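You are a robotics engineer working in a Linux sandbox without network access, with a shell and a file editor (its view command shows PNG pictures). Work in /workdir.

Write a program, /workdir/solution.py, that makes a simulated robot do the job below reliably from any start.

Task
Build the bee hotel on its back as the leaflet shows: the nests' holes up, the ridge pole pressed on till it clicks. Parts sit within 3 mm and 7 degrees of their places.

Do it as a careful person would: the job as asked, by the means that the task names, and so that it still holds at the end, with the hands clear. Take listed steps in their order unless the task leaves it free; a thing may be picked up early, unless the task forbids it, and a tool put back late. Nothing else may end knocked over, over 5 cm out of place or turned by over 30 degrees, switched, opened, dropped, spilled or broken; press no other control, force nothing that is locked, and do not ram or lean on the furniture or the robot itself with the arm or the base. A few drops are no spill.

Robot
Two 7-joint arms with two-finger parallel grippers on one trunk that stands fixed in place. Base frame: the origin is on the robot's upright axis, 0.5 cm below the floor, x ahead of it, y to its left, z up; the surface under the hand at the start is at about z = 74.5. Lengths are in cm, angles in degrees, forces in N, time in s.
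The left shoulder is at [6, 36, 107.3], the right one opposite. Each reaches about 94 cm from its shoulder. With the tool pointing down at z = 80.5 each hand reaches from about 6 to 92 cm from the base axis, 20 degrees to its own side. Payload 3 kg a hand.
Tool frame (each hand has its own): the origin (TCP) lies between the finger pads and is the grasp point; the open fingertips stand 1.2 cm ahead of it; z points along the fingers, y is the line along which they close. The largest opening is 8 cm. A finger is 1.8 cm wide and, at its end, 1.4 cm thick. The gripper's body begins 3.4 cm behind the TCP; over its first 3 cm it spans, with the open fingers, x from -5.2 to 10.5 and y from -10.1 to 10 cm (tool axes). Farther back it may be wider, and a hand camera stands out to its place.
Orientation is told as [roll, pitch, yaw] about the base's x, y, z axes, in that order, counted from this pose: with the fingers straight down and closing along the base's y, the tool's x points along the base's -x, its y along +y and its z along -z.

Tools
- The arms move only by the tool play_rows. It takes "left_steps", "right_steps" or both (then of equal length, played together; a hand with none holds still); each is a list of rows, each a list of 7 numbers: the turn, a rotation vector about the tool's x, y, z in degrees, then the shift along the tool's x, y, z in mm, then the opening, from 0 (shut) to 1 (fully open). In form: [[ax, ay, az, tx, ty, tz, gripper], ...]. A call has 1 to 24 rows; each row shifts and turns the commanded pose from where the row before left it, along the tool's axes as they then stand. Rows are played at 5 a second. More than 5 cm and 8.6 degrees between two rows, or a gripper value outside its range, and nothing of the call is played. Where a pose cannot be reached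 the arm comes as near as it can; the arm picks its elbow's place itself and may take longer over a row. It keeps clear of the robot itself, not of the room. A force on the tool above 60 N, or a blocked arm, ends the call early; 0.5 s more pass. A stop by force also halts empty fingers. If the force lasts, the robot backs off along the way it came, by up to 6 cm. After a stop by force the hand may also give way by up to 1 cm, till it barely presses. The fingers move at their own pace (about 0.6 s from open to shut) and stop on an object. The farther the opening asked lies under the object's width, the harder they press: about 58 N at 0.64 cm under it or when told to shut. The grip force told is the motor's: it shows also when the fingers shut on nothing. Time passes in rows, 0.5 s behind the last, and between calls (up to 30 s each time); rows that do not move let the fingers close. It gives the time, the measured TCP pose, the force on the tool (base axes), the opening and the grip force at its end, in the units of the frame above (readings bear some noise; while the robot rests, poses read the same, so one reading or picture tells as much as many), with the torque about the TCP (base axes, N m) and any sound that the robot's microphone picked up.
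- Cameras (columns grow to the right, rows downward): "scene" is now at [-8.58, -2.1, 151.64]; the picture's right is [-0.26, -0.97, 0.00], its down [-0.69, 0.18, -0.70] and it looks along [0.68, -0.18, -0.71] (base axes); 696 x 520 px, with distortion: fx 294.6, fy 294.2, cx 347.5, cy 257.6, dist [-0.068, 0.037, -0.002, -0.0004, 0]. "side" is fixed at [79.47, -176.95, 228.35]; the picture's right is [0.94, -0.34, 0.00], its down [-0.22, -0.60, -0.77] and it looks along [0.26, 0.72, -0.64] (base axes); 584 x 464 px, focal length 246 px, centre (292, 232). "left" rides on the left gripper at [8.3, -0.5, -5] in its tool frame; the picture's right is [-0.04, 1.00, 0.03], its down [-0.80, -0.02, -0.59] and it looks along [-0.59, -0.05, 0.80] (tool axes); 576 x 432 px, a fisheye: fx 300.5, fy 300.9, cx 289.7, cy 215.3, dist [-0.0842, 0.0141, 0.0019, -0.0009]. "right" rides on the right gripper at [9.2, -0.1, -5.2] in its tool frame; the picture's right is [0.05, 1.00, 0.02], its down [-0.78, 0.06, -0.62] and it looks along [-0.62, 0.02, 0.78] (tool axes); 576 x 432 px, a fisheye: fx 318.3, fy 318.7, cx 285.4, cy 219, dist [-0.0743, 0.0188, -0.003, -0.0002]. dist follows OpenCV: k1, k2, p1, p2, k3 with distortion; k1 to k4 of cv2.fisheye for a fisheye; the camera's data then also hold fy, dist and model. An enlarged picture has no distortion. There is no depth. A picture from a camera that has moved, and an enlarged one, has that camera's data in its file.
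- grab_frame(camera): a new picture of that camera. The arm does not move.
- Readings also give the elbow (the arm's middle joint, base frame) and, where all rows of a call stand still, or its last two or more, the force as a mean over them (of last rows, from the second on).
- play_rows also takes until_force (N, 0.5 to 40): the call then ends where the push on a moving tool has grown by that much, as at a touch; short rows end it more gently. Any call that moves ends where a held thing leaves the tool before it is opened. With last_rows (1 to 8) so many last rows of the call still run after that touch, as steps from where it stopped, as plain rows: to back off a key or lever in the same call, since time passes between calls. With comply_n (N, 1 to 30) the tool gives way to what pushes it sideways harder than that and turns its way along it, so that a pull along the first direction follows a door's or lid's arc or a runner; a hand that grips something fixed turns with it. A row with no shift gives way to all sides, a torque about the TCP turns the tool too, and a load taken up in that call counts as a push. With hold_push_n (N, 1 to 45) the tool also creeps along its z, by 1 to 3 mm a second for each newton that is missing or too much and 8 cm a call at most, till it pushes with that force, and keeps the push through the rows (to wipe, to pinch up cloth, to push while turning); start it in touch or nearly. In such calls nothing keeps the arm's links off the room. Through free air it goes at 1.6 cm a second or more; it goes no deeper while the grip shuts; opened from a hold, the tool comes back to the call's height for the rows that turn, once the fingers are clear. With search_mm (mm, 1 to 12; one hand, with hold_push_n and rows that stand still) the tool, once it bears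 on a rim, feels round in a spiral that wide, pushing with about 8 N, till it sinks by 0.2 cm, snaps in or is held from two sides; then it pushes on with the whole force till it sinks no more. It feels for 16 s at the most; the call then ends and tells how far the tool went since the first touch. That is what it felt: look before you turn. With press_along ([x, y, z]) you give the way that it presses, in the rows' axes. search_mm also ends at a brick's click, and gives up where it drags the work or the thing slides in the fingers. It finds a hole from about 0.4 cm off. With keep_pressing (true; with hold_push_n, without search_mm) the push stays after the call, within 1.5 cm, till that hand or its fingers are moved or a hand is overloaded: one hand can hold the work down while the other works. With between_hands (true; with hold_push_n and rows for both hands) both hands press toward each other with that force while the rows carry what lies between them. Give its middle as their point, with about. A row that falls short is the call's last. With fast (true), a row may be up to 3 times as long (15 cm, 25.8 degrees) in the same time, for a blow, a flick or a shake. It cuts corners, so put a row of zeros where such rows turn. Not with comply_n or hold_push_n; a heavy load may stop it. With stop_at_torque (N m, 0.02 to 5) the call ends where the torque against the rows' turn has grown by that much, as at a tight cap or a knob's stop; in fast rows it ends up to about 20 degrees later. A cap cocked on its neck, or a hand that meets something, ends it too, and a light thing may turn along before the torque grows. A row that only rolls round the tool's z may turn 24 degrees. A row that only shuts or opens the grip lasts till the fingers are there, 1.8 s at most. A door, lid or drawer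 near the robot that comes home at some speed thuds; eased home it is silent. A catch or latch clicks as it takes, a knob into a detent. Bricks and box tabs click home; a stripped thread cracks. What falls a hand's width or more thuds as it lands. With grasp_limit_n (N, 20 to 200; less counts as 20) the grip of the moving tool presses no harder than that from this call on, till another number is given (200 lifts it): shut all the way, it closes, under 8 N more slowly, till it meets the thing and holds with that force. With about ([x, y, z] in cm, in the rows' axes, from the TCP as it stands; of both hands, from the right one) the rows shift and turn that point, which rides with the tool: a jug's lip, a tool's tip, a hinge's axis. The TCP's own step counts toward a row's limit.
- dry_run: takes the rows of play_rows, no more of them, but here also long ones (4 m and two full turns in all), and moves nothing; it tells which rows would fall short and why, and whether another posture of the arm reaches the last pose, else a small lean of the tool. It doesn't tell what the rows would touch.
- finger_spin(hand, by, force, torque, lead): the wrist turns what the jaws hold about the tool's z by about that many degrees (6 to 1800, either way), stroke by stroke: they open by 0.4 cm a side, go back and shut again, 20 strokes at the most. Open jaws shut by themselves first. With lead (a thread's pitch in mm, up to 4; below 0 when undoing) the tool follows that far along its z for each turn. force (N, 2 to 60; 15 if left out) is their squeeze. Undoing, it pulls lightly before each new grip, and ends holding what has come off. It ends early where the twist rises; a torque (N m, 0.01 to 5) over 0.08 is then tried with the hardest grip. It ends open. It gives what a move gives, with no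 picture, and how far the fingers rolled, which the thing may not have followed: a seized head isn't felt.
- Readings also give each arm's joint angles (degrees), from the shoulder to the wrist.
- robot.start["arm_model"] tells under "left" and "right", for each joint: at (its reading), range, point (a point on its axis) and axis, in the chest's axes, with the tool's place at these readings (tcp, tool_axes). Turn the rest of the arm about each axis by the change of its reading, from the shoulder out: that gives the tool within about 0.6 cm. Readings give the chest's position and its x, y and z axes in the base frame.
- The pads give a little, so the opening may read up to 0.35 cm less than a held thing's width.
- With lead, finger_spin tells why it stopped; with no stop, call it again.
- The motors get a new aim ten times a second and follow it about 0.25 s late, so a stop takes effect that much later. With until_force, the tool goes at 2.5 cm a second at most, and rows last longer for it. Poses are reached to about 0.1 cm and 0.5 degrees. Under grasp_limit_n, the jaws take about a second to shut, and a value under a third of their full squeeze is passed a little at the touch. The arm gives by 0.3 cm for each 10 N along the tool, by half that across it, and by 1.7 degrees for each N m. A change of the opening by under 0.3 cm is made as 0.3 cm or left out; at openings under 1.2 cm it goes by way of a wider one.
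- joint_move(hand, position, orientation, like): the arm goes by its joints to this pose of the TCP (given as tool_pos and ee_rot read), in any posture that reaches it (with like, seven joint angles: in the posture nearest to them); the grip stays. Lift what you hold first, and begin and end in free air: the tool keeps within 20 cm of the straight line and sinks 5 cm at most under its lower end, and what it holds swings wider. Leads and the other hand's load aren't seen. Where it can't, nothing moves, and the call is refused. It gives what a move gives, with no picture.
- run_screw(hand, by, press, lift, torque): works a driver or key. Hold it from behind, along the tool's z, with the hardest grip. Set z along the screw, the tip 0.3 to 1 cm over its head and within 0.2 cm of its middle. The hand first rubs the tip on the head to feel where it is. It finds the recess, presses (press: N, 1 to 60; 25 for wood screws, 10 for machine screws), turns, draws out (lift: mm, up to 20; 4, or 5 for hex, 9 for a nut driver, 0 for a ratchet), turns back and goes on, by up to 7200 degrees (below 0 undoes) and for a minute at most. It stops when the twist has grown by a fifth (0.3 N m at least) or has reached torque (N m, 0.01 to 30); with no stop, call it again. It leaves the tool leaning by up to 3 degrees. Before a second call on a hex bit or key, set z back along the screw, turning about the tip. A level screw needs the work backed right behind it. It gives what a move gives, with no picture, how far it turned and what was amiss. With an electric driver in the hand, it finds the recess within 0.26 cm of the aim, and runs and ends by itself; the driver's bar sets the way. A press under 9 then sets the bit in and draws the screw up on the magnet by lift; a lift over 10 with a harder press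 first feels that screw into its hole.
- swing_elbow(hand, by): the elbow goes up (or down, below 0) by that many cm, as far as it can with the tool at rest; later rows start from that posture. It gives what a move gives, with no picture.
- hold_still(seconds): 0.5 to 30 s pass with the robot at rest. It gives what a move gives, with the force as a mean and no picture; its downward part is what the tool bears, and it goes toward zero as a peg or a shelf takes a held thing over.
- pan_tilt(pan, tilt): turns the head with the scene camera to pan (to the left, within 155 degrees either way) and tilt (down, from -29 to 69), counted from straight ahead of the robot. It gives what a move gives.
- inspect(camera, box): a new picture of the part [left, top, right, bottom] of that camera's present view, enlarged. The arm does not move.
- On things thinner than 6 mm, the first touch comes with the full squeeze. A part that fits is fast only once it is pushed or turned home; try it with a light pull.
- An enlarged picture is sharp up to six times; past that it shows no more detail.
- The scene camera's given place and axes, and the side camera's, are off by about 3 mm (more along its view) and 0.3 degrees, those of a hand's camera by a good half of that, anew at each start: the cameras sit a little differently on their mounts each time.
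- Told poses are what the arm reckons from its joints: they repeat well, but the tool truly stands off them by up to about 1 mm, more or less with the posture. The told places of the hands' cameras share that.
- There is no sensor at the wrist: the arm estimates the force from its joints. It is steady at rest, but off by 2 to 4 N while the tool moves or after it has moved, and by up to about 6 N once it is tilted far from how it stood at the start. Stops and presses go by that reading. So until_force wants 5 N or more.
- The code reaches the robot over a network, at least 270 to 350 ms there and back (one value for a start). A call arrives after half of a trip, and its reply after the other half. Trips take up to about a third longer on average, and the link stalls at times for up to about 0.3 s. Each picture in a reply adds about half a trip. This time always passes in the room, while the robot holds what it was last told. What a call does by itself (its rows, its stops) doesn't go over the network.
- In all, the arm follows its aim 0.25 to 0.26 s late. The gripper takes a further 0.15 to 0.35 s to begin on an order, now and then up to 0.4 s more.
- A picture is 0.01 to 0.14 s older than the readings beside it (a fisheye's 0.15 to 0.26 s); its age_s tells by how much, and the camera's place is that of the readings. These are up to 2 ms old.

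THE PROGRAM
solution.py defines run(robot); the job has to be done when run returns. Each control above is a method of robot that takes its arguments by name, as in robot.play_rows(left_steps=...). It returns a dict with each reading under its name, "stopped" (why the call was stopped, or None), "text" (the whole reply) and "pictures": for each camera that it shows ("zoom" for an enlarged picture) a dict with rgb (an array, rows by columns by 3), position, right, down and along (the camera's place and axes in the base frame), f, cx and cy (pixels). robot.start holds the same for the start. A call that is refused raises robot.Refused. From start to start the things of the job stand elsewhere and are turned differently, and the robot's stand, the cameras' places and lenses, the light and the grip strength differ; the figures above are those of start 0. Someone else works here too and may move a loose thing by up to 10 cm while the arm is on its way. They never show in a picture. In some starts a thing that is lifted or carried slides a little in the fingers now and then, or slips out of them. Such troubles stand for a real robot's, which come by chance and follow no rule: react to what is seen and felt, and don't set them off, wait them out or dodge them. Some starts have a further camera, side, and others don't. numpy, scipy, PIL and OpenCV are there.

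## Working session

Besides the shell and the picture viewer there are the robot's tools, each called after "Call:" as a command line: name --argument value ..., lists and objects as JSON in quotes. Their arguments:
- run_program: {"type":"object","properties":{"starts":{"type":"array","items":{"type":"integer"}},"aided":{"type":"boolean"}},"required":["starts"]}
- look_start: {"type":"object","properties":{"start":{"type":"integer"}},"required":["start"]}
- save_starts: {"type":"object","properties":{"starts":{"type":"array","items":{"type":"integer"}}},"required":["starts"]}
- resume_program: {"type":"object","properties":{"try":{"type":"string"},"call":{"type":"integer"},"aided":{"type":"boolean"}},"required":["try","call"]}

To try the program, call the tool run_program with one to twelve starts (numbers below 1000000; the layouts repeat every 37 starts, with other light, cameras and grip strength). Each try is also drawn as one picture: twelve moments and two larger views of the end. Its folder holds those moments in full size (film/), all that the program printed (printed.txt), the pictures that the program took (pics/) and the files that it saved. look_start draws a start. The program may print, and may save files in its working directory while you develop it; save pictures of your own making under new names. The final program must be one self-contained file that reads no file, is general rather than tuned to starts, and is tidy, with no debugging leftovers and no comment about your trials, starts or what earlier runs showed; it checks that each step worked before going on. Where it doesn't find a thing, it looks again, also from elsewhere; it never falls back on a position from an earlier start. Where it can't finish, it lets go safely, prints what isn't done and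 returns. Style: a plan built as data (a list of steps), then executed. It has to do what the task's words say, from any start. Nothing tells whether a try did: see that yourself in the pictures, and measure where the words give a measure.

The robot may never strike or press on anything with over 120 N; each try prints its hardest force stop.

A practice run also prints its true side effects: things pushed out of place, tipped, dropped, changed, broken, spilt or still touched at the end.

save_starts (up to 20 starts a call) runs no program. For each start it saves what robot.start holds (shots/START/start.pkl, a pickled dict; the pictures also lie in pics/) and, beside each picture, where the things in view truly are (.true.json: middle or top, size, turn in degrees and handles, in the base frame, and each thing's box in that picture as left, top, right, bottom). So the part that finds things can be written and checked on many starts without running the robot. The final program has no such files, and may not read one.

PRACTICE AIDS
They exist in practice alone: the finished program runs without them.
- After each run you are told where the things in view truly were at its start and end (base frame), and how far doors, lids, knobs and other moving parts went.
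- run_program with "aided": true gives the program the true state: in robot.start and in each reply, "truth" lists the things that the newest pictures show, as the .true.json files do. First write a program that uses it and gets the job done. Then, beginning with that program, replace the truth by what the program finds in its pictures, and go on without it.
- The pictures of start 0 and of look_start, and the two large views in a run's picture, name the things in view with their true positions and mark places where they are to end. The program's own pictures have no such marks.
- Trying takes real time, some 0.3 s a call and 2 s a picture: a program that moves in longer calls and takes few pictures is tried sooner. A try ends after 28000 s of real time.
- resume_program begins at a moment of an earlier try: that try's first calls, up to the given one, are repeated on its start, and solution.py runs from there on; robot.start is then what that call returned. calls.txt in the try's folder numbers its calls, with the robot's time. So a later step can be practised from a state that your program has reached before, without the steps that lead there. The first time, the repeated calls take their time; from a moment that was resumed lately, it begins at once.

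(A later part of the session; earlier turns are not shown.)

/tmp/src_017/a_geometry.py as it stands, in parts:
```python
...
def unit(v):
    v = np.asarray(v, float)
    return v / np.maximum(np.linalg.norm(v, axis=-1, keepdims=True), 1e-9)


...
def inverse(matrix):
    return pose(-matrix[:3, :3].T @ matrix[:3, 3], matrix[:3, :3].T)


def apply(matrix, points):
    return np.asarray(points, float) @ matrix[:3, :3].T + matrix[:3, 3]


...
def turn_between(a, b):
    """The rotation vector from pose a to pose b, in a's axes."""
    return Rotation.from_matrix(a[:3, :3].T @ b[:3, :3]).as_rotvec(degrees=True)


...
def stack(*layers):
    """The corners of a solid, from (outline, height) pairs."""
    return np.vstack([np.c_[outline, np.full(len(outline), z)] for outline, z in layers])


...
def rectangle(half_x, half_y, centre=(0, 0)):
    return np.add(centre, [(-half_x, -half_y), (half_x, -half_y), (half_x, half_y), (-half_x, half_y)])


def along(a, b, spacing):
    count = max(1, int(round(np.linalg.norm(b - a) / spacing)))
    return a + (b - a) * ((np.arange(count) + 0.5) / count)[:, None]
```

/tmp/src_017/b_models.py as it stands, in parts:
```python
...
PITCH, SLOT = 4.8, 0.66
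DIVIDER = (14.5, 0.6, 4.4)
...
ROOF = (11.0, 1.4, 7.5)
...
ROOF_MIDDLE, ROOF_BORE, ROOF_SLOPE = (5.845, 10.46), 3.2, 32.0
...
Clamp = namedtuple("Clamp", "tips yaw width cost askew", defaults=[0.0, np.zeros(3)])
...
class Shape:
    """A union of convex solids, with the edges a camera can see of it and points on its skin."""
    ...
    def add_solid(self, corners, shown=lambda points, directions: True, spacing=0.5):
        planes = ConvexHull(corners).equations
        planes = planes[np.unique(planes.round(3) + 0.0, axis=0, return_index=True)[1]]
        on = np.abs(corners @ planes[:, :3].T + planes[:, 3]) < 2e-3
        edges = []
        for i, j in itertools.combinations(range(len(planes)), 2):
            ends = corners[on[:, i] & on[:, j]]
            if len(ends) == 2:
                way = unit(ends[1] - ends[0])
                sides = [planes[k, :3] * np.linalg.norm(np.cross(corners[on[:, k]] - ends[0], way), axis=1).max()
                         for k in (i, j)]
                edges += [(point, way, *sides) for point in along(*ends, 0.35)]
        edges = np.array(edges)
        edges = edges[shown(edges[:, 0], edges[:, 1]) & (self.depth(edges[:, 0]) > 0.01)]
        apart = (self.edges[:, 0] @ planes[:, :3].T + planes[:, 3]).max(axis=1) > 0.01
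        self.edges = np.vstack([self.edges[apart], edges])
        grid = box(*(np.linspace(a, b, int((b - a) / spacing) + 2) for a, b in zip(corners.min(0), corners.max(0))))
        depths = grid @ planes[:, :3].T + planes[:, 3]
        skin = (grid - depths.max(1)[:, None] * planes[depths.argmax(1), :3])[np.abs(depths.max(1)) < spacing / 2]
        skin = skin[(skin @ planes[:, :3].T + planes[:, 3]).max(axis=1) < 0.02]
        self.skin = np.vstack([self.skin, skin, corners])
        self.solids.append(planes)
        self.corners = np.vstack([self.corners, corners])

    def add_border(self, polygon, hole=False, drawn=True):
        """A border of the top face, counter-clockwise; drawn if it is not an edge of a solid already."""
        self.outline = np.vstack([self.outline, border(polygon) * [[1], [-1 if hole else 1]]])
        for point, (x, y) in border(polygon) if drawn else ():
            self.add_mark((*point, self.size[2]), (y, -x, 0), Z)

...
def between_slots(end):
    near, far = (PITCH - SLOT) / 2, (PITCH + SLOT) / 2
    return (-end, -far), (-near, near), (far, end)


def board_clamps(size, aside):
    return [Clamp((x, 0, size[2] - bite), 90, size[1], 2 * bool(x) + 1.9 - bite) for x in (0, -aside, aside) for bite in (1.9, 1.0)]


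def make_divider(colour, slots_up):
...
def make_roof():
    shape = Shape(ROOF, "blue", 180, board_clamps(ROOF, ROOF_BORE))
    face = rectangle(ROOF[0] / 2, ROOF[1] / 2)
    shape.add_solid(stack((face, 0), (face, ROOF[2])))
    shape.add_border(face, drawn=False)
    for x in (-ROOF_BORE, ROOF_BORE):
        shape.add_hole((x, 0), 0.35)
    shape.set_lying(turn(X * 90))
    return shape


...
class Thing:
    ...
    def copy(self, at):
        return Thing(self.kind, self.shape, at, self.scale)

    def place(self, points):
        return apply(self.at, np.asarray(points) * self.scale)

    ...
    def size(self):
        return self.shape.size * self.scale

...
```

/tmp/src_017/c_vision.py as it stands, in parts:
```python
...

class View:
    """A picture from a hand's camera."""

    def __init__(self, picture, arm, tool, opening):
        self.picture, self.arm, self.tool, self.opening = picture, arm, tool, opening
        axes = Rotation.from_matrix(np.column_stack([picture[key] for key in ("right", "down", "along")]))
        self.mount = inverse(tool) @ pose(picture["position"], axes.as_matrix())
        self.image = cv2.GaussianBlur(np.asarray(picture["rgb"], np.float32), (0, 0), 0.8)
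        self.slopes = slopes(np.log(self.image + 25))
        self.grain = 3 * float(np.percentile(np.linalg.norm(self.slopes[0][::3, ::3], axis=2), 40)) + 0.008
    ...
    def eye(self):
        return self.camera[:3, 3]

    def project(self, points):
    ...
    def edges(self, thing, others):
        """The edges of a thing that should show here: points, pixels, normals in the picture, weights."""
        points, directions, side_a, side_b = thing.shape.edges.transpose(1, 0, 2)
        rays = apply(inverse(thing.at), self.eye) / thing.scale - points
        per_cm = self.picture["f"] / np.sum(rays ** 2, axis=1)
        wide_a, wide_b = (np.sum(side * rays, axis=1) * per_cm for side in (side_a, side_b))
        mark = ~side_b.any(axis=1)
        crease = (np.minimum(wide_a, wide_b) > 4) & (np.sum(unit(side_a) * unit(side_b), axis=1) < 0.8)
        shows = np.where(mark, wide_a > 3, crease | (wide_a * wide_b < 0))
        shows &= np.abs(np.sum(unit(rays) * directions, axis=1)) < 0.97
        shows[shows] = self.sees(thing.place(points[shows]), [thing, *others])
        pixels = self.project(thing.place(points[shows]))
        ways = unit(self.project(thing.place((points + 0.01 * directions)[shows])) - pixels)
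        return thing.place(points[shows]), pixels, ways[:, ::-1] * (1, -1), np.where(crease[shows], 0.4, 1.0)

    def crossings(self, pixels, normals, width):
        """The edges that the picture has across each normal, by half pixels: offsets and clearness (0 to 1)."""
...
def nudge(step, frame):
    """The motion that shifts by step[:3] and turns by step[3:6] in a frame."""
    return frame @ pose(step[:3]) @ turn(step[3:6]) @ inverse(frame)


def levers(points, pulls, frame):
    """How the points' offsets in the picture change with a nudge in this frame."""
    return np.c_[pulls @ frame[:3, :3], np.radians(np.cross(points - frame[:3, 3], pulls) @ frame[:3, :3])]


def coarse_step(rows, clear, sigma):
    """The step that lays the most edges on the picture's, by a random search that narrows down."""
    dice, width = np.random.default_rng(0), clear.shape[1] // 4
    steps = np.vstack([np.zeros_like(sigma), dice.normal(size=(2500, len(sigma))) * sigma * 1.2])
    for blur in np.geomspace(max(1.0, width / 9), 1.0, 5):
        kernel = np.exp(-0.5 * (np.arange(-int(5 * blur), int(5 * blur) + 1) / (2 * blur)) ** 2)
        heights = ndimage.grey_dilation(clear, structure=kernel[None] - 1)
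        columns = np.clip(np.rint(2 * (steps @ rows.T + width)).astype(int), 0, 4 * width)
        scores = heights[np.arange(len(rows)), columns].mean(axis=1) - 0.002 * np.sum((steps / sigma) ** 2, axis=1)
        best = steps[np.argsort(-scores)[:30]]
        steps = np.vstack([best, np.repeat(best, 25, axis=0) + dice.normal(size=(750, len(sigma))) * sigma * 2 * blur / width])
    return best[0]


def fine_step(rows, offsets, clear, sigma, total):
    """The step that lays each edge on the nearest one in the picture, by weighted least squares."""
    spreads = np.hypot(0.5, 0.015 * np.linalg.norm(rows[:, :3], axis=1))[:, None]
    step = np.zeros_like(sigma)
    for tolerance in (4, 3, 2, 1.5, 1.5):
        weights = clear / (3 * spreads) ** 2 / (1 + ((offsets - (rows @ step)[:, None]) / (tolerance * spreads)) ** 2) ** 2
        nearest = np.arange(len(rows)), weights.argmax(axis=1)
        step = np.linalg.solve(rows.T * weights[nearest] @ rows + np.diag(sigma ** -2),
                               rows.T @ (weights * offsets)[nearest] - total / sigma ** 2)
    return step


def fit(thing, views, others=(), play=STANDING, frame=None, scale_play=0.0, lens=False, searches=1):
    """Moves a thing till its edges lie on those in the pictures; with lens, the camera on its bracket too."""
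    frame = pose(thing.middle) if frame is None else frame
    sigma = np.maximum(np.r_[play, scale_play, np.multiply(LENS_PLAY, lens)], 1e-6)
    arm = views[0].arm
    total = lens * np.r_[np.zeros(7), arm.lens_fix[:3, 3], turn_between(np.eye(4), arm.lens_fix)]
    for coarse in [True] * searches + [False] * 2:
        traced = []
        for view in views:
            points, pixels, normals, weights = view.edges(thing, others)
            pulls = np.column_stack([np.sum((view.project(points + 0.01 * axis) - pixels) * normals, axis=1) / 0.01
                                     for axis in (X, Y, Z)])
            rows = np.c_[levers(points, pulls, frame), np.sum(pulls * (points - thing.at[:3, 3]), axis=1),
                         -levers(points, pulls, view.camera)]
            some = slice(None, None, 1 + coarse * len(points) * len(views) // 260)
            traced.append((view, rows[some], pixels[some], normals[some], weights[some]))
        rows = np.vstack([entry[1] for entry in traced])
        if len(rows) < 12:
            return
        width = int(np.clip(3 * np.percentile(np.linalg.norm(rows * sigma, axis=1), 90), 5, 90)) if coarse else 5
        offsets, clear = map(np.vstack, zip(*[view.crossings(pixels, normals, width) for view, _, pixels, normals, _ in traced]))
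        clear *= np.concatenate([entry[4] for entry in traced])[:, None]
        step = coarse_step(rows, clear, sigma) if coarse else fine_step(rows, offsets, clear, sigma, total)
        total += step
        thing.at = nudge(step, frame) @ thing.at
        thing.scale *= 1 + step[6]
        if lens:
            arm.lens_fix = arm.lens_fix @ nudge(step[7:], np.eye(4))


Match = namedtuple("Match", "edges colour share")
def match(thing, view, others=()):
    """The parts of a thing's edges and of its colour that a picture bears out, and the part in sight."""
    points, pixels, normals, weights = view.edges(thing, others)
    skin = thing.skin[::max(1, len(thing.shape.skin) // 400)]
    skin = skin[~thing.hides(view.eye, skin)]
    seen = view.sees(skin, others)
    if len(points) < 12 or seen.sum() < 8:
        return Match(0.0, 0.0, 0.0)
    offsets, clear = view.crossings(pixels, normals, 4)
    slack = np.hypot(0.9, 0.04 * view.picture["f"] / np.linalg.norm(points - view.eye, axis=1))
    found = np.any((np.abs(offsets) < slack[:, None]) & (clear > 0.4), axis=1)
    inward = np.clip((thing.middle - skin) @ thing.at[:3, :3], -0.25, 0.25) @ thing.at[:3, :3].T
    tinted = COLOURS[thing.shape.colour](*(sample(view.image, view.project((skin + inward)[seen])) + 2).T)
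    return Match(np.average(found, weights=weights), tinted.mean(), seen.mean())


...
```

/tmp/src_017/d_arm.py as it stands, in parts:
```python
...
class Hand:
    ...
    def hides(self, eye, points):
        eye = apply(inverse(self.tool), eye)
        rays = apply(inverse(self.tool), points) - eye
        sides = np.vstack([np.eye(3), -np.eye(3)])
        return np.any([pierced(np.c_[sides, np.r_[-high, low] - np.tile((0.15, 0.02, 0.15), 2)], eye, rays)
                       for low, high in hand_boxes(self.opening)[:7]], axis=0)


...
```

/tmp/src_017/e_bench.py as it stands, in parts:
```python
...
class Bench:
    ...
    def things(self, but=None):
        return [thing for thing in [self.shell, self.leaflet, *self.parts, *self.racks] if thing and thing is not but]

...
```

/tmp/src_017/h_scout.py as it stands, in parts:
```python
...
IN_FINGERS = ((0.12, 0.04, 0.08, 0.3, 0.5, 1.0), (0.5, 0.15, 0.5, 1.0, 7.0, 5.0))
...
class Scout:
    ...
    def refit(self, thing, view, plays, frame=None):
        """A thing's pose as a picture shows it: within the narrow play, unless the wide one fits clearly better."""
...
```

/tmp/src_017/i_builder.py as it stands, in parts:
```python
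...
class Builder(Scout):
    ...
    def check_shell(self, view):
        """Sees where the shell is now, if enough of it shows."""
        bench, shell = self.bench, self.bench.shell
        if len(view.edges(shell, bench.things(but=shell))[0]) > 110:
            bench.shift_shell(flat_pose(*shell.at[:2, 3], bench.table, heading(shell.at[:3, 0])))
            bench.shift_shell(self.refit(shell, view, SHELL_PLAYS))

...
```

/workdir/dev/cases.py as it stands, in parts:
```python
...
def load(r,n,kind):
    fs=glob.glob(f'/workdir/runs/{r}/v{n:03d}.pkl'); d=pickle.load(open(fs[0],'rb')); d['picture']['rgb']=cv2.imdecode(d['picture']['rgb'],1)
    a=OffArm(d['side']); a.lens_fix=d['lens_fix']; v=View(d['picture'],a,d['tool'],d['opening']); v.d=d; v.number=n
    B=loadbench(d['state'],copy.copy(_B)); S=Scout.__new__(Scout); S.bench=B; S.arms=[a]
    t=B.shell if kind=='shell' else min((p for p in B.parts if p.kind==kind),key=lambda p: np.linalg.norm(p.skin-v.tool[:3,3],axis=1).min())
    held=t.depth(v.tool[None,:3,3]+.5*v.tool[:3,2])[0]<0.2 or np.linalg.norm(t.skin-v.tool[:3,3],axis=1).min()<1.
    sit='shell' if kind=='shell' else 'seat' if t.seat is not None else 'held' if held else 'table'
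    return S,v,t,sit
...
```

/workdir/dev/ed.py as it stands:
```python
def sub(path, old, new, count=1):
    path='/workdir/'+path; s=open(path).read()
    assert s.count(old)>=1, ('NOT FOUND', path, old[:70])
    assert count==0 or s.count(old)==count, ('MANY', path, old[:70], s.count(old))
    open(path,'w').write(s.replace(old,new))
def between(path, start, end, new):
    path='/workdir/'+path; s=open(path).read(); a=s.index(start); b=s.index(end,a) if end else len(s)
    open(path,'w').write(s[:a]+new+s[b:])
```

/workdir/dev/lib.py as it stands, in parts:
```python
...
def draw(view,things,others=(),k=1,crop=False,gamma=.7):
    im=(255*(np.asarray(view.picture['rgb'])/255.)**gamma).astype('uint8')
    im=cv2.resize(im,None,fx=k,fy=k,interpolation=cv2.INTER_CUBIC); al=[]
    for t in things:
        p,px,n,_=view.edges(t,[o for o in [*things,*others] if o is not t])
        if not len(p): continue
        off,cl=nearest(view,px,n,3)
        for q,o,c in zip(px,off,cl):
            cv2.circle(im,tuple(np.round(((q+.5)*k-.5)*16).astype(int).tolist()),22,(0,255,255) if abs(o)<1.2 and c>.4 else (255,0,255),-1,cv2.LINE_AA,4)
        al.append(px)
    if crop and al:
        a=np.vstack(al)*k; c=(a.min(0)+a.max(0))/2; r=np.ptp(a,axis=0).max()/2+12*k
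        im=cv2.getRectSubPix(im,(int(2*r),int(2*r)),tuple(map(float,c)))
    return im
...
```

View /workdir/pics/m.png

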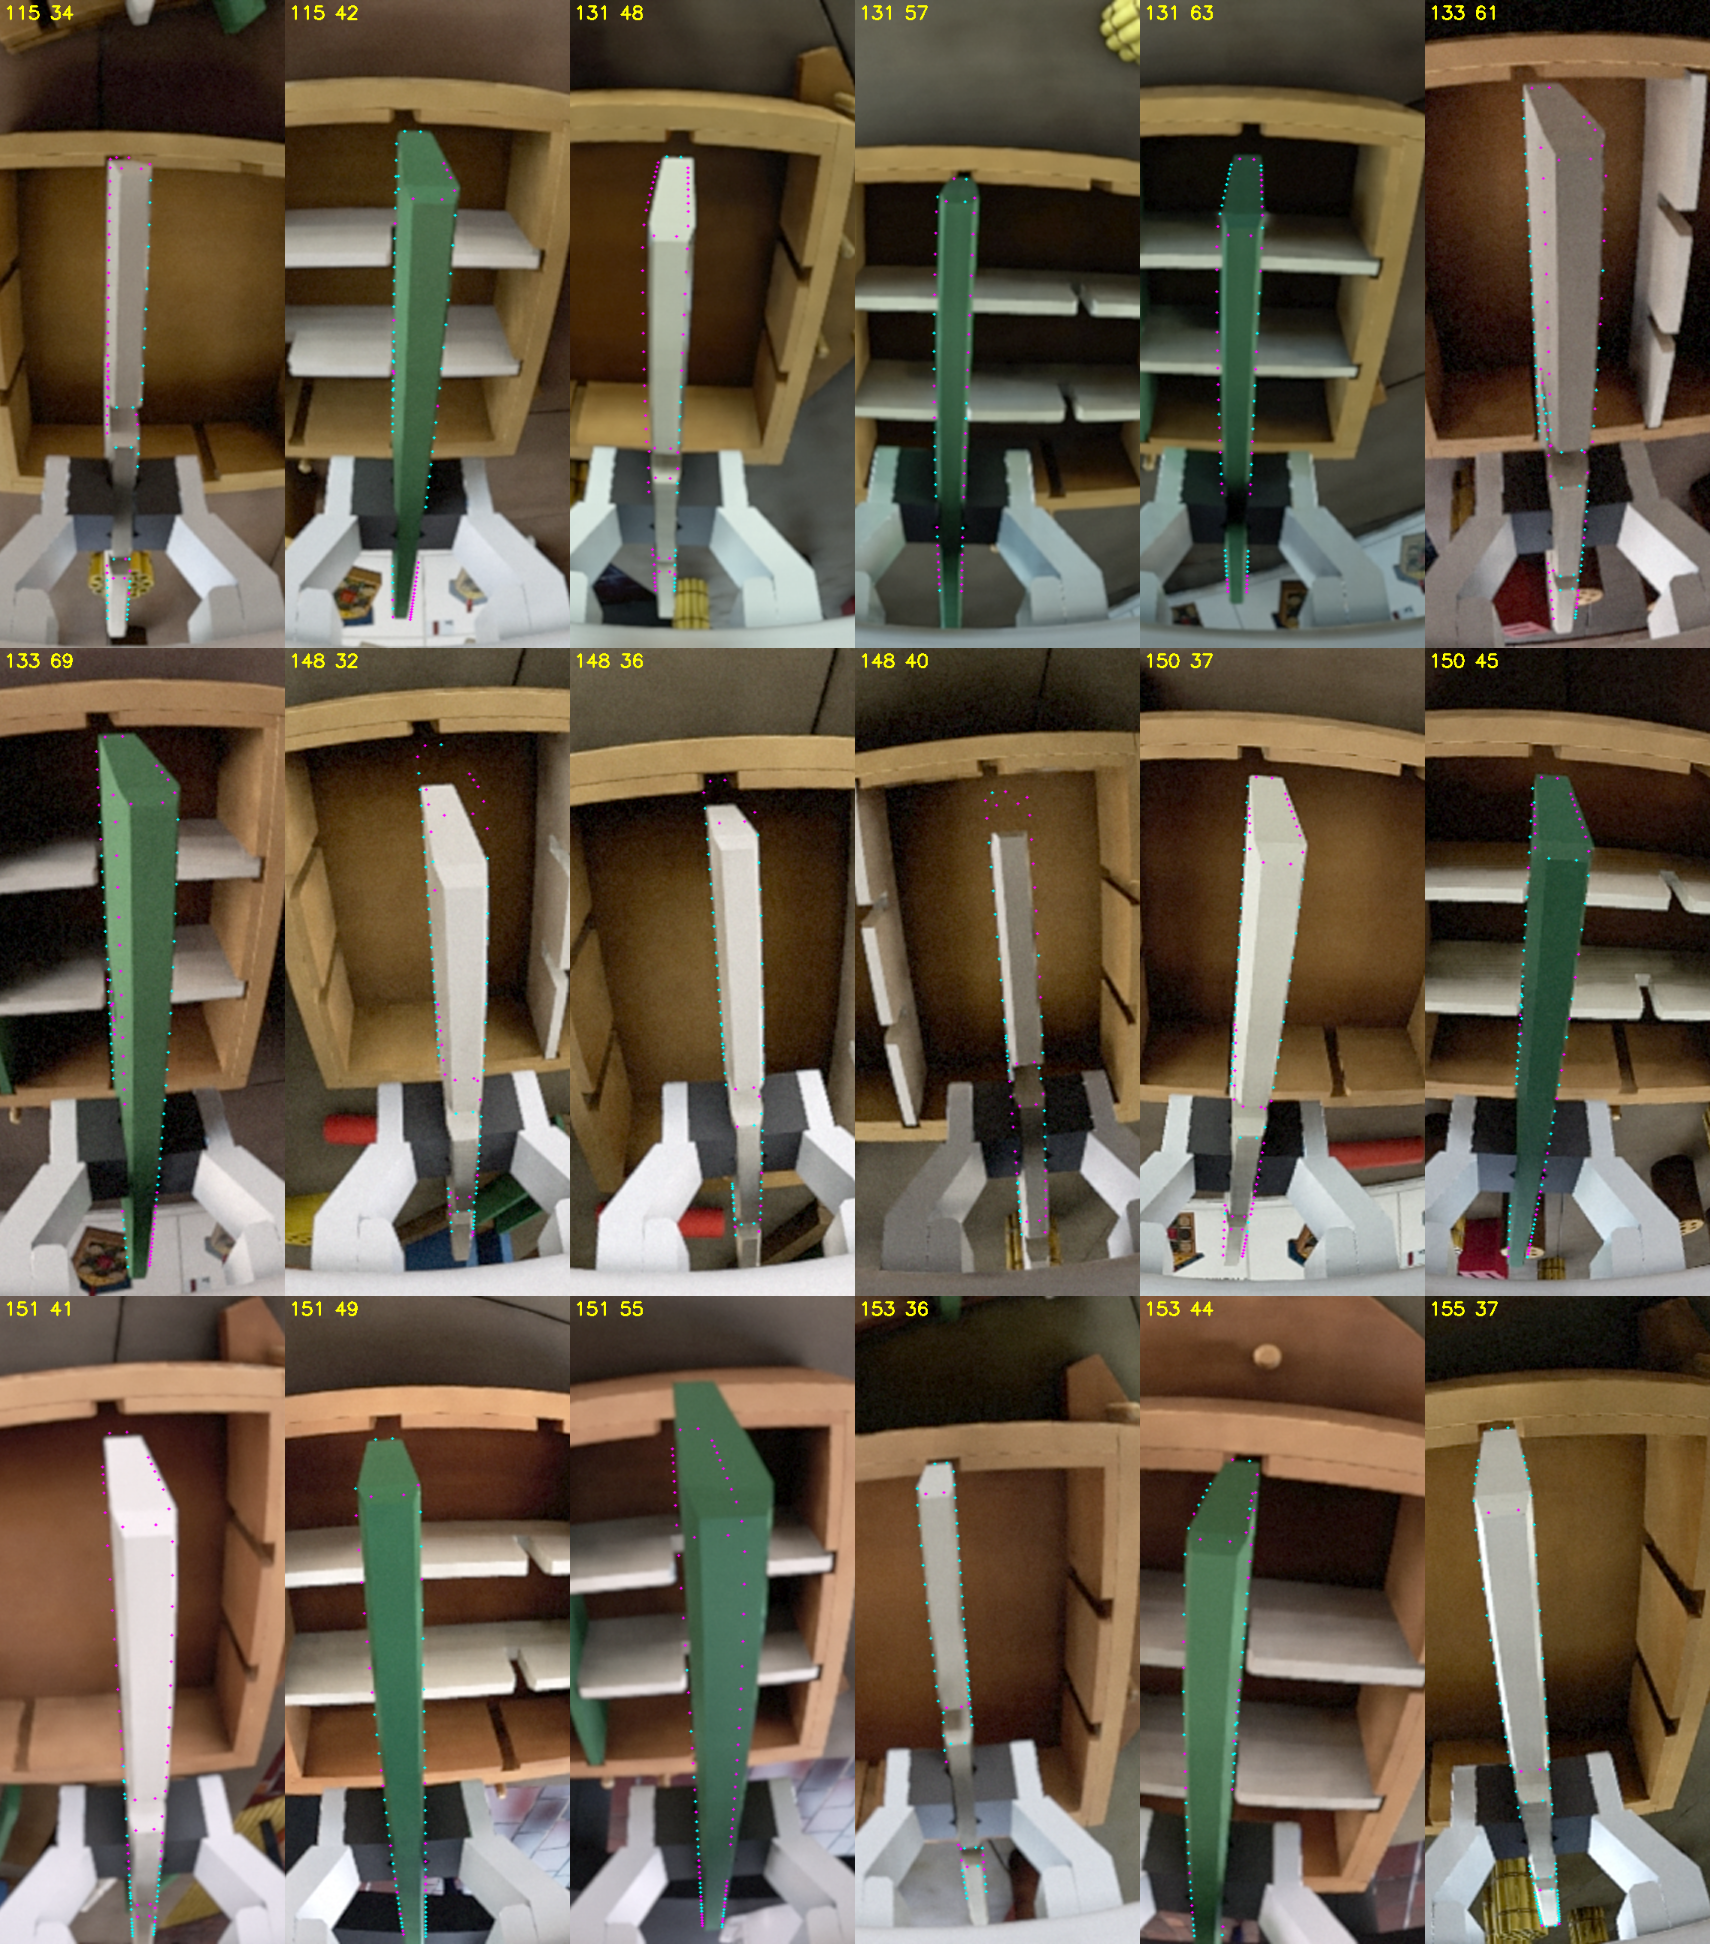

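```bash
cd /workdir/dev && cat > t23.py <<'E'
from cases import *
for r,n,k,row in (('014_start131',63,'green divider',416),('014_start133',61,'white divider',418),('017_start148',32,'white divider',409),('017_start150',37,'white divider',417)):
    S,v,t,_=load(r,n,k)
    print(row,[v.project(apply(v.tool,(2.3,0,z)))[1].round(1) for z in (-3.4,-3.6,-3.8)],(v.mount@v.arm.lens_fix)[:3,3])
E
python t23.py
```

```text
416 [np.float64(403.6), np.float64(411.4), np.float64(419.2)] [ 8.86  0.12 -5.74]
418 [np.float64(420.1), np.float64(428.9), np.float64(437.9)] [ 8.58 -0.62 -5.09]
409 [np.float64(399.1), np.float64(407.4), np.float64(415.8)] [ 8.61 -0.47 -5.28]
417 [np.float64(412.8), np.float64(420.6), np.float64(428.3)] [ 8.96 -0.43 -5.34]
```

```bash
cd /workdir/dev && cat > p1.py <<'E'
from ed import *
between('src/b_models.py','def make_divider','    shape.add_border(rectangle(end - 0.1, half)','''def make_divider(colour, slots_up):
    shape = Shape(DIVIDER, colour, 180, board_clamps(DIVIDER, PITCH, (1.5, 1.0)))
    end, half, height = DIVIDER[0] / 2, DIVIDER[1] / 2, DIVIDER[2]
    pieces = [((-end, end), [(0.1, 0.1, 0), (0, 0, 0.35), (0, 0, height / 2)])]
    pieces += [(span, [(0, 0, height / 2), (0, 0, height - 0.4), (0.15, 0.1, height)]) for span in between_slots(end)]
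    for (a, b), layers in pieces:
        shape.add_solid(stack(*((rectangle((b - a) / 2 - less_x, half - less_y, ((a + b) / 2, 0)), z if slots_up else height - z)
                                for less_x, less_y, z in layers)))
''')
E
cat ed.py
```

```text
def sub(path, old, new, count=1):
    path='/workdir/'+path; s=open(path).read()
    assert s.count(old)>=1, ('NOT FOUND', path, old[:70])
    assert count==0 or s.count(old)==count, ('MANY', path, old[:70], s.count(old))
    open(path,'w').write(s.replace(old,new))
def between(path, start, end, new):
    path='/workdir/'+path; s=open(path).read(); a=s.index(start); b=s.index(end,a) if end else len(s)
    open(path,'w').write(s[:a]+new+s[b:])
```

```bash
cd /workdir/dev && cat >> p1.py <<'E'
sub('src/b_models.py','''def board_clamps(size, aside):
    return [Clamp((x, 0, size[2] - bite), 90, size[1], 2 * bool(x) + 1.9 - bite) for x in (0, -aside, aside) for bite in (1.9, 1.0)]''',
'''def board_clamps(size, aside, bites):
    return [Clamp((x, 0, size[2] - bite), 90, size[1], 2 * bool(x) + bites[0] - bite) for x in (0, -aside, aside) for bite in bites]''')
sub('src/b_models.py','board_clamps(ROOF, ROOF_BORE)','board_clamps(ROOF, ROOF_BORE, (1.6, 1.0))')
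sub('src/d_arm.py','np.tile((0.15, 0.02, 0.15), 2)','np.tile((0.05, 0.02, 0), 2)')
E
python p1.py
cat > t24.py <<'E'
# in-hand refit under simulated slides
from cases import *
import collections
al=pickle.load(open('cases.pkl','rb')); rng=np.random.default_rng(int(os.environ.get('SEED',0)))
sel=[c for c in al if c[3]=='held' and any(a in c[2] for a in sys.argv[1].split(','))][::int(sys.argv[2])]
res=collections.defaultdict(list); t0=time.time()
for r,n,k,s in sel:
    S,v,t,_=load(r,n,k); prior=t.at
    try: base=S.refit(t,v,IN_FINGERS,v.tool)
    except Lost: print(r,n,k,'LOST'); continue
    rel=lambda a,b:(lambda d: np.r_[d[:3,3],turn_between(np.eye(4),d)])(inverse(v.tool)@b@inverse(a)@v.tool)
    errs=[]
    for _ in range(4):
        d=unit(rng.normal(size=2))*rng.uniform(.25,.8); step=np.r_[d[0],0,d[1],0,rng.uniform(-7,7)*rng.integers(2),0]
        t.at=nudge(step,v.tool)@base
        try:
            got=S.refit(t,v,IN_FINGERS,v.tool); low=t.shape.corners[t.shape.corners[:,2]<.1]*t.scale
            if k in ('drilled log','cane bundle','ridge pole'): low=low*0
            errs.append(np.linalg.norm(apply(got,low)-apply(base,low),axis=1).max())
        except Lost: errs.append(9.)
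    res[k]+=errs; print(r[-3:],n,k[:6],rel(prior,base),np.array(match(t.copy(base),v,S.bench.things(but=t))),np.array(errs))
for k,e in res.items(): e=np.array(e); print(k,len(e),'median %.2f  >.15: %.2f  >.3: %.2f lost %.2f'%(np.median(e),np.mean(e>.15),np.mean(e>.3),np.mean(e>8)))
print(time.time()-t0)
E
python t24.py divider 3
```

```text
115 34 white  [-0.07 -0.01 -0.47  1.04  1.64  0.27] [0.83 0.8  0.76] [0.25 0.72 0.66 0.72]
115 39 white  [-0.03  0.02 -0.03  0.18 -0.05  0.07] [0.83 0.8  0.76] [0.24 0.63 0.66 0.22]
115 46 green  [-0.03 -0.01 -0.02  0.1   0.09  0.35] [0.81 1.   0.67] [1.04 0.49 0.74 0.58]
131 49 white  [-0.   -0.04 -0.05  0.01  0.09 -0.09] [0.93 0.97 0.85] [0.61 0.32 1.12 1.32]
131 57 green  [ 0.44 -0.02  0.12  0.01  6.66  0.8 ] [0.66 0.8  0.84] [0.26 0.68 0.67 0.5 ]
131 60 green  [ 0.02 -0.02  0.01  0.01  0.01 -0.18] [0.69 1.   0.82] [0.25 1.05 0.38 1.2 ]
133 57 white  [ 0.03 -0.   -0.05  0.25  0.01  0.16] [0.85 0.67 0.74] [0.31 0.58 0.46 0.47]
133 62 white  [ 0.03  0.04 -0.07  0.23 -0.05 -0.12] [0.77 0.8  0.74] [0.71 0.95 0.37 0.65]
133 69 green  [ 0.05  0.01 -0.04  0.16  0.14  0.2 ] [0.88 1.   0.7 ] [0.83 0.43 0.92 0.44]
148 29 white  [ 0.08 -0.02 -0.61 -0.2  -0.08 -0.08] [0.9  0.79 0.77] [0.93 0.52 0.24 0.04]
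148 34 white  [ 0.68 -0.04 -0.35 -0.18 -8.26 -0.17] [0.73 0.58 0.77] [0.29 0.8  0.67 0.26]
148 37 white  [ 0.02 -0.02 -0.01  0.12  0.01 -0.1 ] [0.74 0.73 0.75] [0.42 0.79 1.13 0.72]
148 40 white  [-0.09  0.01 -0.28  0.29 -6.09  0.32] [0.78 0.54 0.66] [1.25 0.59 0.42 0.31]
148 43 white  [-0.01 -0.    0.14  0.04 -4.91 -0.17] [0.63 0.59 0.67] [1.39 0.52 1.62 1.38]
150 41 white  [ 0.    0.02 -0.05  0.22  0.07  0.2 ] [0.78 0.87 0.73] [0.33 0.31 0.2  0.39]
150 46 green  [-0.    0.02 -0.04  0.07 -0.02 -0.09] [0.85 1.   0.69] [0.64 0.73 0.47 0.31]
151 41 white  [-0.04  0.02 -0.05  0.1   0.05  0.37] [0.66 1.   0.74] [0.63 0.76 0.36 0.48]
151 46 white  [ 0.83 -0.01 -0.47  0.01  0.61 -0.1 ] [0.85 0.9  0.76] [0.83 1.04 0.3  0.31]
151 53 green  [ 0.    0.03 -0.01 -0.    0.11  0.14] [0.69 1.   0.98] [0.69 1.25 0.54 0.94]
151 56 green  [-0.02  0.   -0.06  0.19  0.15 -0.12] [0.87 1.   1.  ] [1.32 1.27 0.21 0.42]
153 36 white  [ 0.   -0.01 -0.03 -0.13  0.12  0.03] [0.84 0.9  0.74] [0.17 0.56 0.65 0.25]
153 43 green  [ 0.04 -0.01 -0.01 -0.06  0.01  0.23] [0.72 1.   0.61] [0.99 0.68 0.75 0.51]
153 48 green  [ 0.02  0.    0.01  0.02 -0.04  0.15] [0.8  1.   0.69] [1.22 0.71 0.97 1.12]
158 37 white  [-0.01  0.04 -0.01 -0.18  0.06  0.42] [0.84 1.   0.72] [0.31 0.82 0.55 0.65]
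158 42 white  [-0.03 -0.01 -0.05 -0.1   0.15 -0.08] [0.89 1.   0.72] [0.45 0.54 0.43 0.63]
158 49 green  [-0.04  0.03 -0.01 -0.08  0.07 -0.16] [0.79 1.   0.69] [0.98 0.25 0.53 0.35]
white divider 64 median 0.55  >.15: 0.98  >.3: 0.84 lost 0.00
green divider 40 median 0.68  >.15: 1.00  >.3: 0.90 lost 0.00
16.316540718078613
```

```bash
cd /workdir/dev && cat > p2.py <<'E'
from ed import *
f='src/c_vision.py'
sub(f,'''        """The edges of a thing that should show here: points, pixels, normals in the picture, weights."""''','''        """The edges of a thing that should show here."""''')
sub(f,'''        pixels = self.project(thing.place(points[shows]))
        ways = unit(self.project(thing.place((points + 0.01 * directions)[shows])) - pixels)
        return thing.place(points[shows]), pixels, ways[:, ::-1] * (1, -1), np.where(crease[shows], 0.4, 1.0)
''','''        points, directions = thing.place(points[shows]), directions[shows] @ thing.at[:3, :3].T
        pixels = self.project(points)
        rates = (self.project(points[:, None] + 0.01 * np.eye(3)) - pixels[:, None]) / 0.01
        normals = unit(np.einsum("ij,ijk->ik", directions, rates))[:, ::-1] * (1, -1)
        return Edges(points, pixels, normals, np.einsum("ijk,ik->ij", rates, normals), np.where(crease[shows], 0.4, 1.0))
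''')
sub(f,'''class View:
''','''# Points on edges, where they show, their normals there, and how many pixels a cm along x, y or z pulls them that way.
Edges = namedtuple("Edges", "points pixels normals pulls weights")


class View:
''')
between(f,'def coarse_step','def fine_step','''def stakes(edges):
    """How much each edge counts; the few that pin a thing down one way count as much as the many that do so another way."""
    offsets = edges.points - edges.points.mean(axis=0)
    rows = np.c_[unit(edges.pulls), np.cross(offsets, unit(edges.pulls)) / np.linalg.norm(offsets, axis=1).mean()]
    rows *= edges.weights[:, None]
    leverage = np.sum(rows @ np.linalg.inv(rows.T @ rows + REG * len(rows) * np.eye(6)) * rows, axis=1)
    return leverage / leverage.sum()
REG = float(os.environ.get('REG', 0.005))


def coarse_step(rows, clear, weights, sigma):
    """The step that lays the most edges on the picture's, by a random search that narrows down."""
    dice, width = np.random.default_rng(0), clear.shape[1] // 4
    steps = np.vstack([np.zeros_like(sigma), dice.normal(size=(2500, len(sigma))) * sigma * 1.2])
    for blur in np.geomspace(max(1.0, width / 9), 1.0, 5):
        kernel = np.exp(-0.5 * (np.arange(-int(5 * blur), int(5 * blur) + 1) / (2 * blur)) ** 2)
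        heights = ndimage.grey_dilation(clear, structure=kernel[None] - 1)
        columns = np.clip(np.rint(2 * (steps @ rows.T + width)).astype(int), 0, 4 * width)
        scores = heights[np.arange(len(rows)), columns] @ weights / weights.sum() - 0.002 * np.sum((steps / sigma) ** 2, axis=1)
        best = steps[np.argsort(-scores)[:30]]
        steps = np.vstack([best, np.repeat(best, 25, axis=0) + dice.normal(size=(750, len(sigma))) * sigma * 2 * blur / width])
    return best[0]


''')
between(f,'        traced = []\n','        total += step','''        traced = []
        for view in views:
            edges = view.edges(thing, others)
            if len(edges.points) >= 12:
                rows = np.c_[levers(edges, frame), np.sum(edges.pulls * (edges.points - thing.at[:3, 3]), axis=1), -levers(edges, view.camera)]
                traced.append((view, edges, rows))
        if not traced:
            return
        rows = np.vstack([rows for _, _, rows in traced])
        width = int(np.clip(3 * np.percentile(np.linalg.norm(rows * sigma, axis=1), 97), 5, 90)) if coarse else 5
        offsets, clear = map(np.vstack, zip(*[view.crossings(edges.pixels, edges.normals, width) for view, edges, _ in traced]))
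        if coarse:
            draws = np.diff(np.floor(np.cumsum(np.concatenate([stakes(edges) for _, edges, _ in traced])) * 260 / len(traced)), prepend=0)
            step = coarse_step(rows[draws > 0], clear[draws > 0], draws[draws > 0], sigma)
        else:
            step = fine_step(rows, offsets, clear * np.concatenate([edges.weights for _, edges, _ in traced])[:, None], sigma, total)
''')
between(f,'def levers','def stakes','''def levers(edges, frame):
    """How the edges' offsets in the picture change with a nudge in this frame."""
    return np.c_[edges.pulls @ frame[:3, :3], np.radians(np.cross(edges.points - frame[:3, 3], edges.pulls) @ frame[:3, :3])]


''')
sub(f,'''    points, pixels, normals, weights = view.edges(thing, others)
    skin''','''    edges = view.edges(thing, others)
    skin''')
sub(f,'''    if len(points) < 12 or seen.sum() < 8:
        return Match(0.0, 0.0, 0.0)
    offsets, clear = view.crossings(pixels, normals, 4)
    slack = np.hypot(0.9, 0.04 * view.picture["f"] / np.linalg.norm(points - view.eye, axis=1))''','''    if len(edges.points) < 12 or seen.sum() < 8:
        return Match(0.0, 0.0, 0.0)
    offsets, clear = view.crossings(edges.pixels, edges.normals, 4)
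    slack = np.hypot(0.9, 0.04 * np.linalg.norm(edges.pulls, axis=1))''')
sub(f,'np.average(found, weights=weights)','found @ stakes(edges)')
sub('src/i_builder.py','bench.things(but=shell))[0]) > 110','bench.things(but=shell)).points) > 110')
sub('dev/lib.py','p,px,n,_=view.edges','p,px,n,_,_=view.edges')
sub('src/b_models.py','for point in along(*ends, 0.35)]','for point in along(*ends, np.clip(np.linalg.norm(ends[1] - ends[0]) / 4, 0.12, 0.35))]')
E
python p2.py; python t24.py divider 3
```

```text
115 34 white  [ 0.5  -0.01 -0.45  1.04  1.38  0.28] [0.74 0.74 0.76] [0.32 0.96 0.76 0.61]
115 39 white  [-0.04  0.03 -0.03  0.21 -0.06  0.05] [0.76 0.8  0.76] [0.16 0.05 0.7  0.04]
115 46 green  [-0.01 -0.03 -0.22 -0.    0.27  0.39] [0.79 1.   0.7 ] [0.01 0.44 0.01 0.36]
131 49 white  [-0.03 -0.05 -0.08 -0.    0.29 -0.12] [0.92 0.97 0.85] [0.43 0.19 0.41 1.28]
131 57 green  [ 0.38 -0.02  0.19 -0.24  7.88  0.75] [0.7  0.8  0.84] [0.57 0.58 1.13 0.5 ]
131 60 green  [ 0.35 -0.    0.48  0.01  5.57 -0.42] [0.74 0.74 0.89] [0.98 0.68 0.35 1.23]
133 57 white  [ 0.03  0.   -0.06  0.24 -0.11  0.1 ] [0.82 0.67 0.74] [0.15 0.86 0.13 1.03]
133 62 white  [ 0.11  0.06 -0.1   0.22  0.07 -0.32] [0.76 0.8  0.74] [0.65 0.13 0.3  1.06]
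133 69 green  [ 0.05  0.01 -0.03  0.16  0.22  0.19] [0.85 1.   0.7 ] [0.14 0.22 0.14 0.28]
148 29 white  [-0.01  0.02 -0.05  0.27  0.14  0.05] [0.75 0.81 0.73] [0.41 0.21 0.03 0.38]
148 34 white  [ 1.2  -0.14 -1.16 -0.14 -1.11 -1.24] [0.64 0.39 0.88] [0.22 0.24 0.99 0.04]
148 37 white  [-0.48 -0.02 -0.52  0.27 -4.91 -0.02] [0.77 0.82 0.67] [0.42 0.33 1.18 0.39]
148 40 white  [ 0.42 -0.   -0.54  0.5  -2.81  0.24] [0.67 0.52 0.69] [1.78 1.3  2.33 0.02]
148 43 white  [-0.61  0.1  -0.3  -1.15 -2.39 -1.97] [0.63 0.58 0.64] [1.53 1.37 1.82 0.14]
150 41 white  [-0.01  0.02 -0.06  0.24  0.18  0.22] [0.7  0.86 0.73] [0.42 0.38 0.39 0.82]
150 46 green  [-0.01  0.02 -0.04  0.07 -0.05 -0.08] [0.86 1.   0.69] [0.63 0.66 0.47 0.28]
151 41 white  [-0.06  0.03 -0.06  0.14  0.17  0.4 ] [0.66 1.   0.75] [0.63 0.68 0.33 0.7 ]
151 46 white  [-0.03  0.02 -0.12  0.3   0.26  0.02] [0.74 1.   0.7 ] [0.5  0.11 0.52 0.34]
151 53 green  [ 1.07  0.04 -0.03  0.1   3.97 -0.  ] [0.67 0.93 1.  ] [0.37 0.1  0.46 0.17]
151 56 green  [-0.02  0.   -0.05  0.2   0.2  -0.11] [0.71 1.   1.  ] [0.39 0.31 0.73 0.41]
153 36 white  [-0.01 -0.01 -0.03 -0.14  0.21  0.02] [0.76 0.9  0.74] [0.11 1.56 0.73 0.26]
153 43 green  [ 0.04 -0.01 -0.02 -0.05  0.02  0.22] [0.64 1.   0.61] [0.63 0.49 0.75 0.51]
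153 48 green  [ 0.19 -0.    0.16 -0.02  1.53  0.37] [0.73 1.   0.68] [0.27 0.7  0.7  0.69]
158 37 white  [-0.    0.04 -0.01 -0.19  0.02  0.41] [0.77 1.   0.72] [0.31 0.83 0.72 0.56]
158 42 white  [-0.04 -0.01 -0.06 -0.11  0.19 -0.08] [0.77 1.   0.72] [0.4  0.3  0.42 0.4 ]
158 49 green  [-0.05  0.03 -0.01 -0.08  0.08 -0.17] [0.68 1.   0.69] [0.32 0.25 0.51 0.34]
white divider 64 median 0.41  >.15: 0.84  >.3: 0.72 lost 0.00
green divider 40 median 0.45  >.15: 0.88  >.3: 0.72 lost 0.00
21.519787073135376
```

```bash
cd /workdir/dev && (python t24.py roof,pole,gable,nest 2 > /tmp/a.txt & python t24.py cane,log 5 > /tmp/b.txt; wait; cat /tmp/a.txt /tmp/b.txt)
```

```text
115 50 nest b [-0.01 -0.02  0.04 -0.05  0.17  0.02] [0.95 0.95 0.98] [0.06 0.04 0.04 0.02]
131 67 nest b [ 0.07  0.02  0.33 -0.04 -0.58  0.23] [0.77 0.94 0.95] [0.16 0.17 0.17 0.27]
131 127 gable  [-0.28 -0.17  0.02  1.26  0.64 -5.95] [0.95 0.97 0.88] [0.03 0.18 0.03 0.01]
131 129 gable  [ 0.01 -0.03 -0.03  0.02  0.16 -0.12] [0.96 1.   0.81] [0.03 0.04 0.03 0.05]
131 133 roof b [-0.   -0.    0.01 -0.09 -0.02 -0.08] [0.9  1.   0.96] [0.33 0.53 0.02 0.02]
131 137 roof b [-0.   -0.03 -0.03 -0.   -0.13 -0.02] [0.84 1.   1.  ] [0.09 0.02 0.18 0.02]
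131 143 ridge  [ 0.    0.01  0.03 -0.08 -0.    0.23] [0.74 0.91 0.94] [0.17 0.2  0.2  0.18]
133 73 nest b [-0.07  0.03  0.02 -0.03  0.13  0.15] [0.76 0.94 1.  ] [0.13 0.13 0.14 0.11]
133 109 gable  [ 0.11  0.16  0.07  0.17 -0.03 -5.45] [0.86 0.95 0.81] [0.01 0.05 0.01 0.09]
133 111 gable  [-0.01 -0.01 -0.01 -0.01  0.06 -0.06] [0.94 0.95 0.81] [0.01 0.04 0.01 0.  ]
133 144 gable  [ 0.07  0.2  -0.03 -0.25  0.02 -5.04] [0.88 1.   1.  ] [0.06 0.15 0.13 0.03]
133 146 gable  [ 0.02  0.   -0.01 -0.03  0.16 -0.74] [0.9 1.  1. ] [0.05 0.01 0.01 0.01]
133 158 gable  [ 0.    0.02  0.   -0.01 -0.16 -0.27] [0.9 1.  1. ] [0.02 0.01 0.06 0.04]
150 53 nest b [ 0.04 -0.    0.03 -0.06  0.16  0.3 ] [0.89 0.95 0.99] [0.03 0.01 0.01 0.02]
150 119 gable  [-0.01  0.01 -0.02 -0.07  0.1  -0.63] [0.88 0.99 0.91] [0.07 0.05 0.27 0.21]
150 123 roof b [-0.08  0.02  0.02  0.01 -0.27  0.47] [0.76 1.   1.  ] [0.12 0.12 0.12 0.13]
150 127 roof b [-0.02 -0.04  0.02  0.03 -0.16  0.25] [0.81 1.   1.  ] [0.1  0.11 0.3  0.1 ]
150 133 ridge  [-1.16 -0.04 -0.74 -0.06 -0.28  1.08] [0.92 1.   0.46] [0.16 0.09 0.01 0.07]
150 136 ridge  [-0.01  0.01 -0.08  0.04  3.7   0.21] [0.89 0.98 0.98] [0.02 0.88 0.38 0.03]
150 139 ridge  [ 0.    0.03 -0.01 -0.04 -0.06 -0.03] [0.74 1.   0.82] [0.08 0.15 0.11 0.13]
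151 60 nest b [ 0.05  0.02 -0.09 -0.02  0.27  0.09] [0.83 1.   1.  ] [0.04 0.06 0.05 0.1 ]
151 96 gable  [-0.03 -0.02 -0.    0.15 -0.02  0.15] [0.93 0.68 0.99] [0.05 0.14 0.05 0.09]
151 100 roof b [-0.01  0.02  0.04  0.09 -0.19  0.22] [0.86 0.98 0.91] [0.2  0.21 0.1  0.19]
151 104 roof b [-0.06  0.01  0.05  0.15 -0.05  0.24] [0.79 1.   0.91] [0.14 0.08 0.09 0.07]
151 106 roof b [ 0.07  0.01 -0.03  0.06 -0.02 -0.13] [0.79 1.   0.91] [0.29 0.03 0.33 0.07]
151 112 ridge  [-0.04 -0.01 -0.02 -0.   -0.13 -0.64] [0.85 0.98 0.81] [0.07 0.21 0.05 0.34]
151 115 ridge  [-0.02  0.01  0.01 -0.03 -0.26  0.08] [0.69 1.   0.81] [0.03 0.04 0.09 0.03]
153 52 nest b [ 0.04 -0.01 -0.03  0.07 -0.03 -0.05] [0.94 0.95 0.99] [0.18 0.04 0.03 0.09]
158 53 nest b [-0.01  0.04 -0.09 -0.09  0.37  0.49] [0.87 0.95 1.  ] [0.05 0.06 0.09 0.05]
nest block 28 median 0.06  >.15: 0.18  >.3: 0.00 lost 0.00
gable block 36 median 0.04  >.15: 0.08  >.3: 0.00 lost 0.00
roof board 28 median 0.12  >.15: 0.32  >.3: 0.11 lost 0.00
ridge pole 24 median 0.10  >.15: 0.42  >.3: 0.12 lost 0.00
41.9638307094574
115 54 cane b [-0.05 -0.01  0.01  0.04  0.04  0.01] [0.97 1.   0.99] [0.08 0.02 0.02 0.03]
115 63 cane b [ 0.    0.03  0.   -0.02 -0.01  0.25] [0.97 1.   0.98] [0.03 0.01 0.09 0.31]
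115 136 drille [ 0.05 -0.01 -0.04 -0.04  0.1   0.21] [0.79 1.   0.97] [0.02 0.03 0.02 0.03]
131 75 cane b [-0.08  0.    0.04 -0.12 -0.08  0.03] [0.94 0.99 0.95] [0.05 0.04 0.05 0.03]
131 84 cane b [-0.   -0.    0.   -0.05 -0.03 -0.01] [0.97 0.98 0.95] [0.23 0.01 0.23 0.01]
131 95 drille [-0.09  0.    0.01 -0.13 -0.02 -0.04] [0.82 1.   0.98] [0.09 0.03 0.04 0.02]
133 77 cane b [ 0.04  0.01  0.06  0.03 -0.1   0.27] [0.83 0.57 1.  ] [0.15 0.04 0.2  0.06]
133 86 cane b [-0.01  0.02  0.   -0.01  0.08  0.23] [0.89 1.   0.99] [0.01 0.01 0.01 0.03]
133 97 drille [ 0.01  0.03 -0.07 -0.13  0.15 -0.14] [0.72 1.   1.  ] [0.03 0.07 0.03 0.12]
133 106 drille [-0.04 -0.01 -0.02  0.1  -0.06  0.04] [0.71 1.   1.  ] [0.03 0.09 0.01 0.02]
150 62 cane b [-0.    0.    0.03 -0.01  0.06  0.04] [0.96 0.75 1.  ] [0.16 0.01 0.4  0.16]
150 84 cane b [-0.07  0.   -0.02  0.04 -0.04  0.46] [0.89 0.82 0.99] [0.31 0.03 0.02 0.27]
150 93 drille [-0.02  0.02  0.02 -0.04 -0.    0.05] [0.74 1.   0.98] [0.01 0.03 0.19 0.05]
150 116 drille [ 0.02 -0.01  0.01  0.05 -0.02 -0.43] [0.81 1.   0.97] [0.   0.02 0.02 0.03]
151 68 cane b [-0.04  0.04 -0.04  0.05  0.    0.31] [0.83 1.   1.  ] [0.03 0.01 0.27 0.07]
151 77 cane b [ 0.05 -0.01 -0.02  0.05  0.04 -0.1 ] [0.71 1.   1.  ] [0.05 0.04 0.04 0.03]
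151 88 drille [-0.01  0.03 -0.05 -0.01 -0.3  -0.18] [0.71 1.   1.  ] [0.02 0.02 0.02 0.02]
153 67 cane b [-0.    0.01 -0.04 -0.08  0.19  0.  ] [0.9  0.94 1.  ] [0.06 0.07 0.09 0.12]
153 100 cane b [-0.01 -0.03  0.08 -0.11  0.17  0.21] [0.72 0.92 0.98] [0.31 0.17 0.14 0.17]
153 109 drille [ 0.03  0.   -0.01 -0.01  0.    0.02] [0.65 1.   0.97] [0.02 0.04 0.01 0.02]
158 57 cane b [-0.07  0.01 -0.04  0.05  0.14 -0.52] [0.74 0.94 1.  ] [0.04 0.04 0.41 0.15]
158 66 cane b [ 0.01  0.   -0.01 -0.04  0.2  -0.07] [0.88 0.93 1.  ] [0.04 0.05 0.04 0.35]
158 77 drille [-0.01  0.05 -0.04 -0.14 -0.06  0.15] [0.71 1.   0.97] [0.03 0.02 0.03 0.02]
158 86 drille [-0.04 -0.    0.02  0.07 -0.17  0.11] [0.67 1.   0.96] [0.03 0.02 0.03 0.02]
cane bundle 56 median 0.05  >.15: 0.30  >.3: 0.11 lost 0.00
drilled log 40 median 0.03  >.15: 0.03  >.3: 0.00 lost 0.00
40.05967879295349
```

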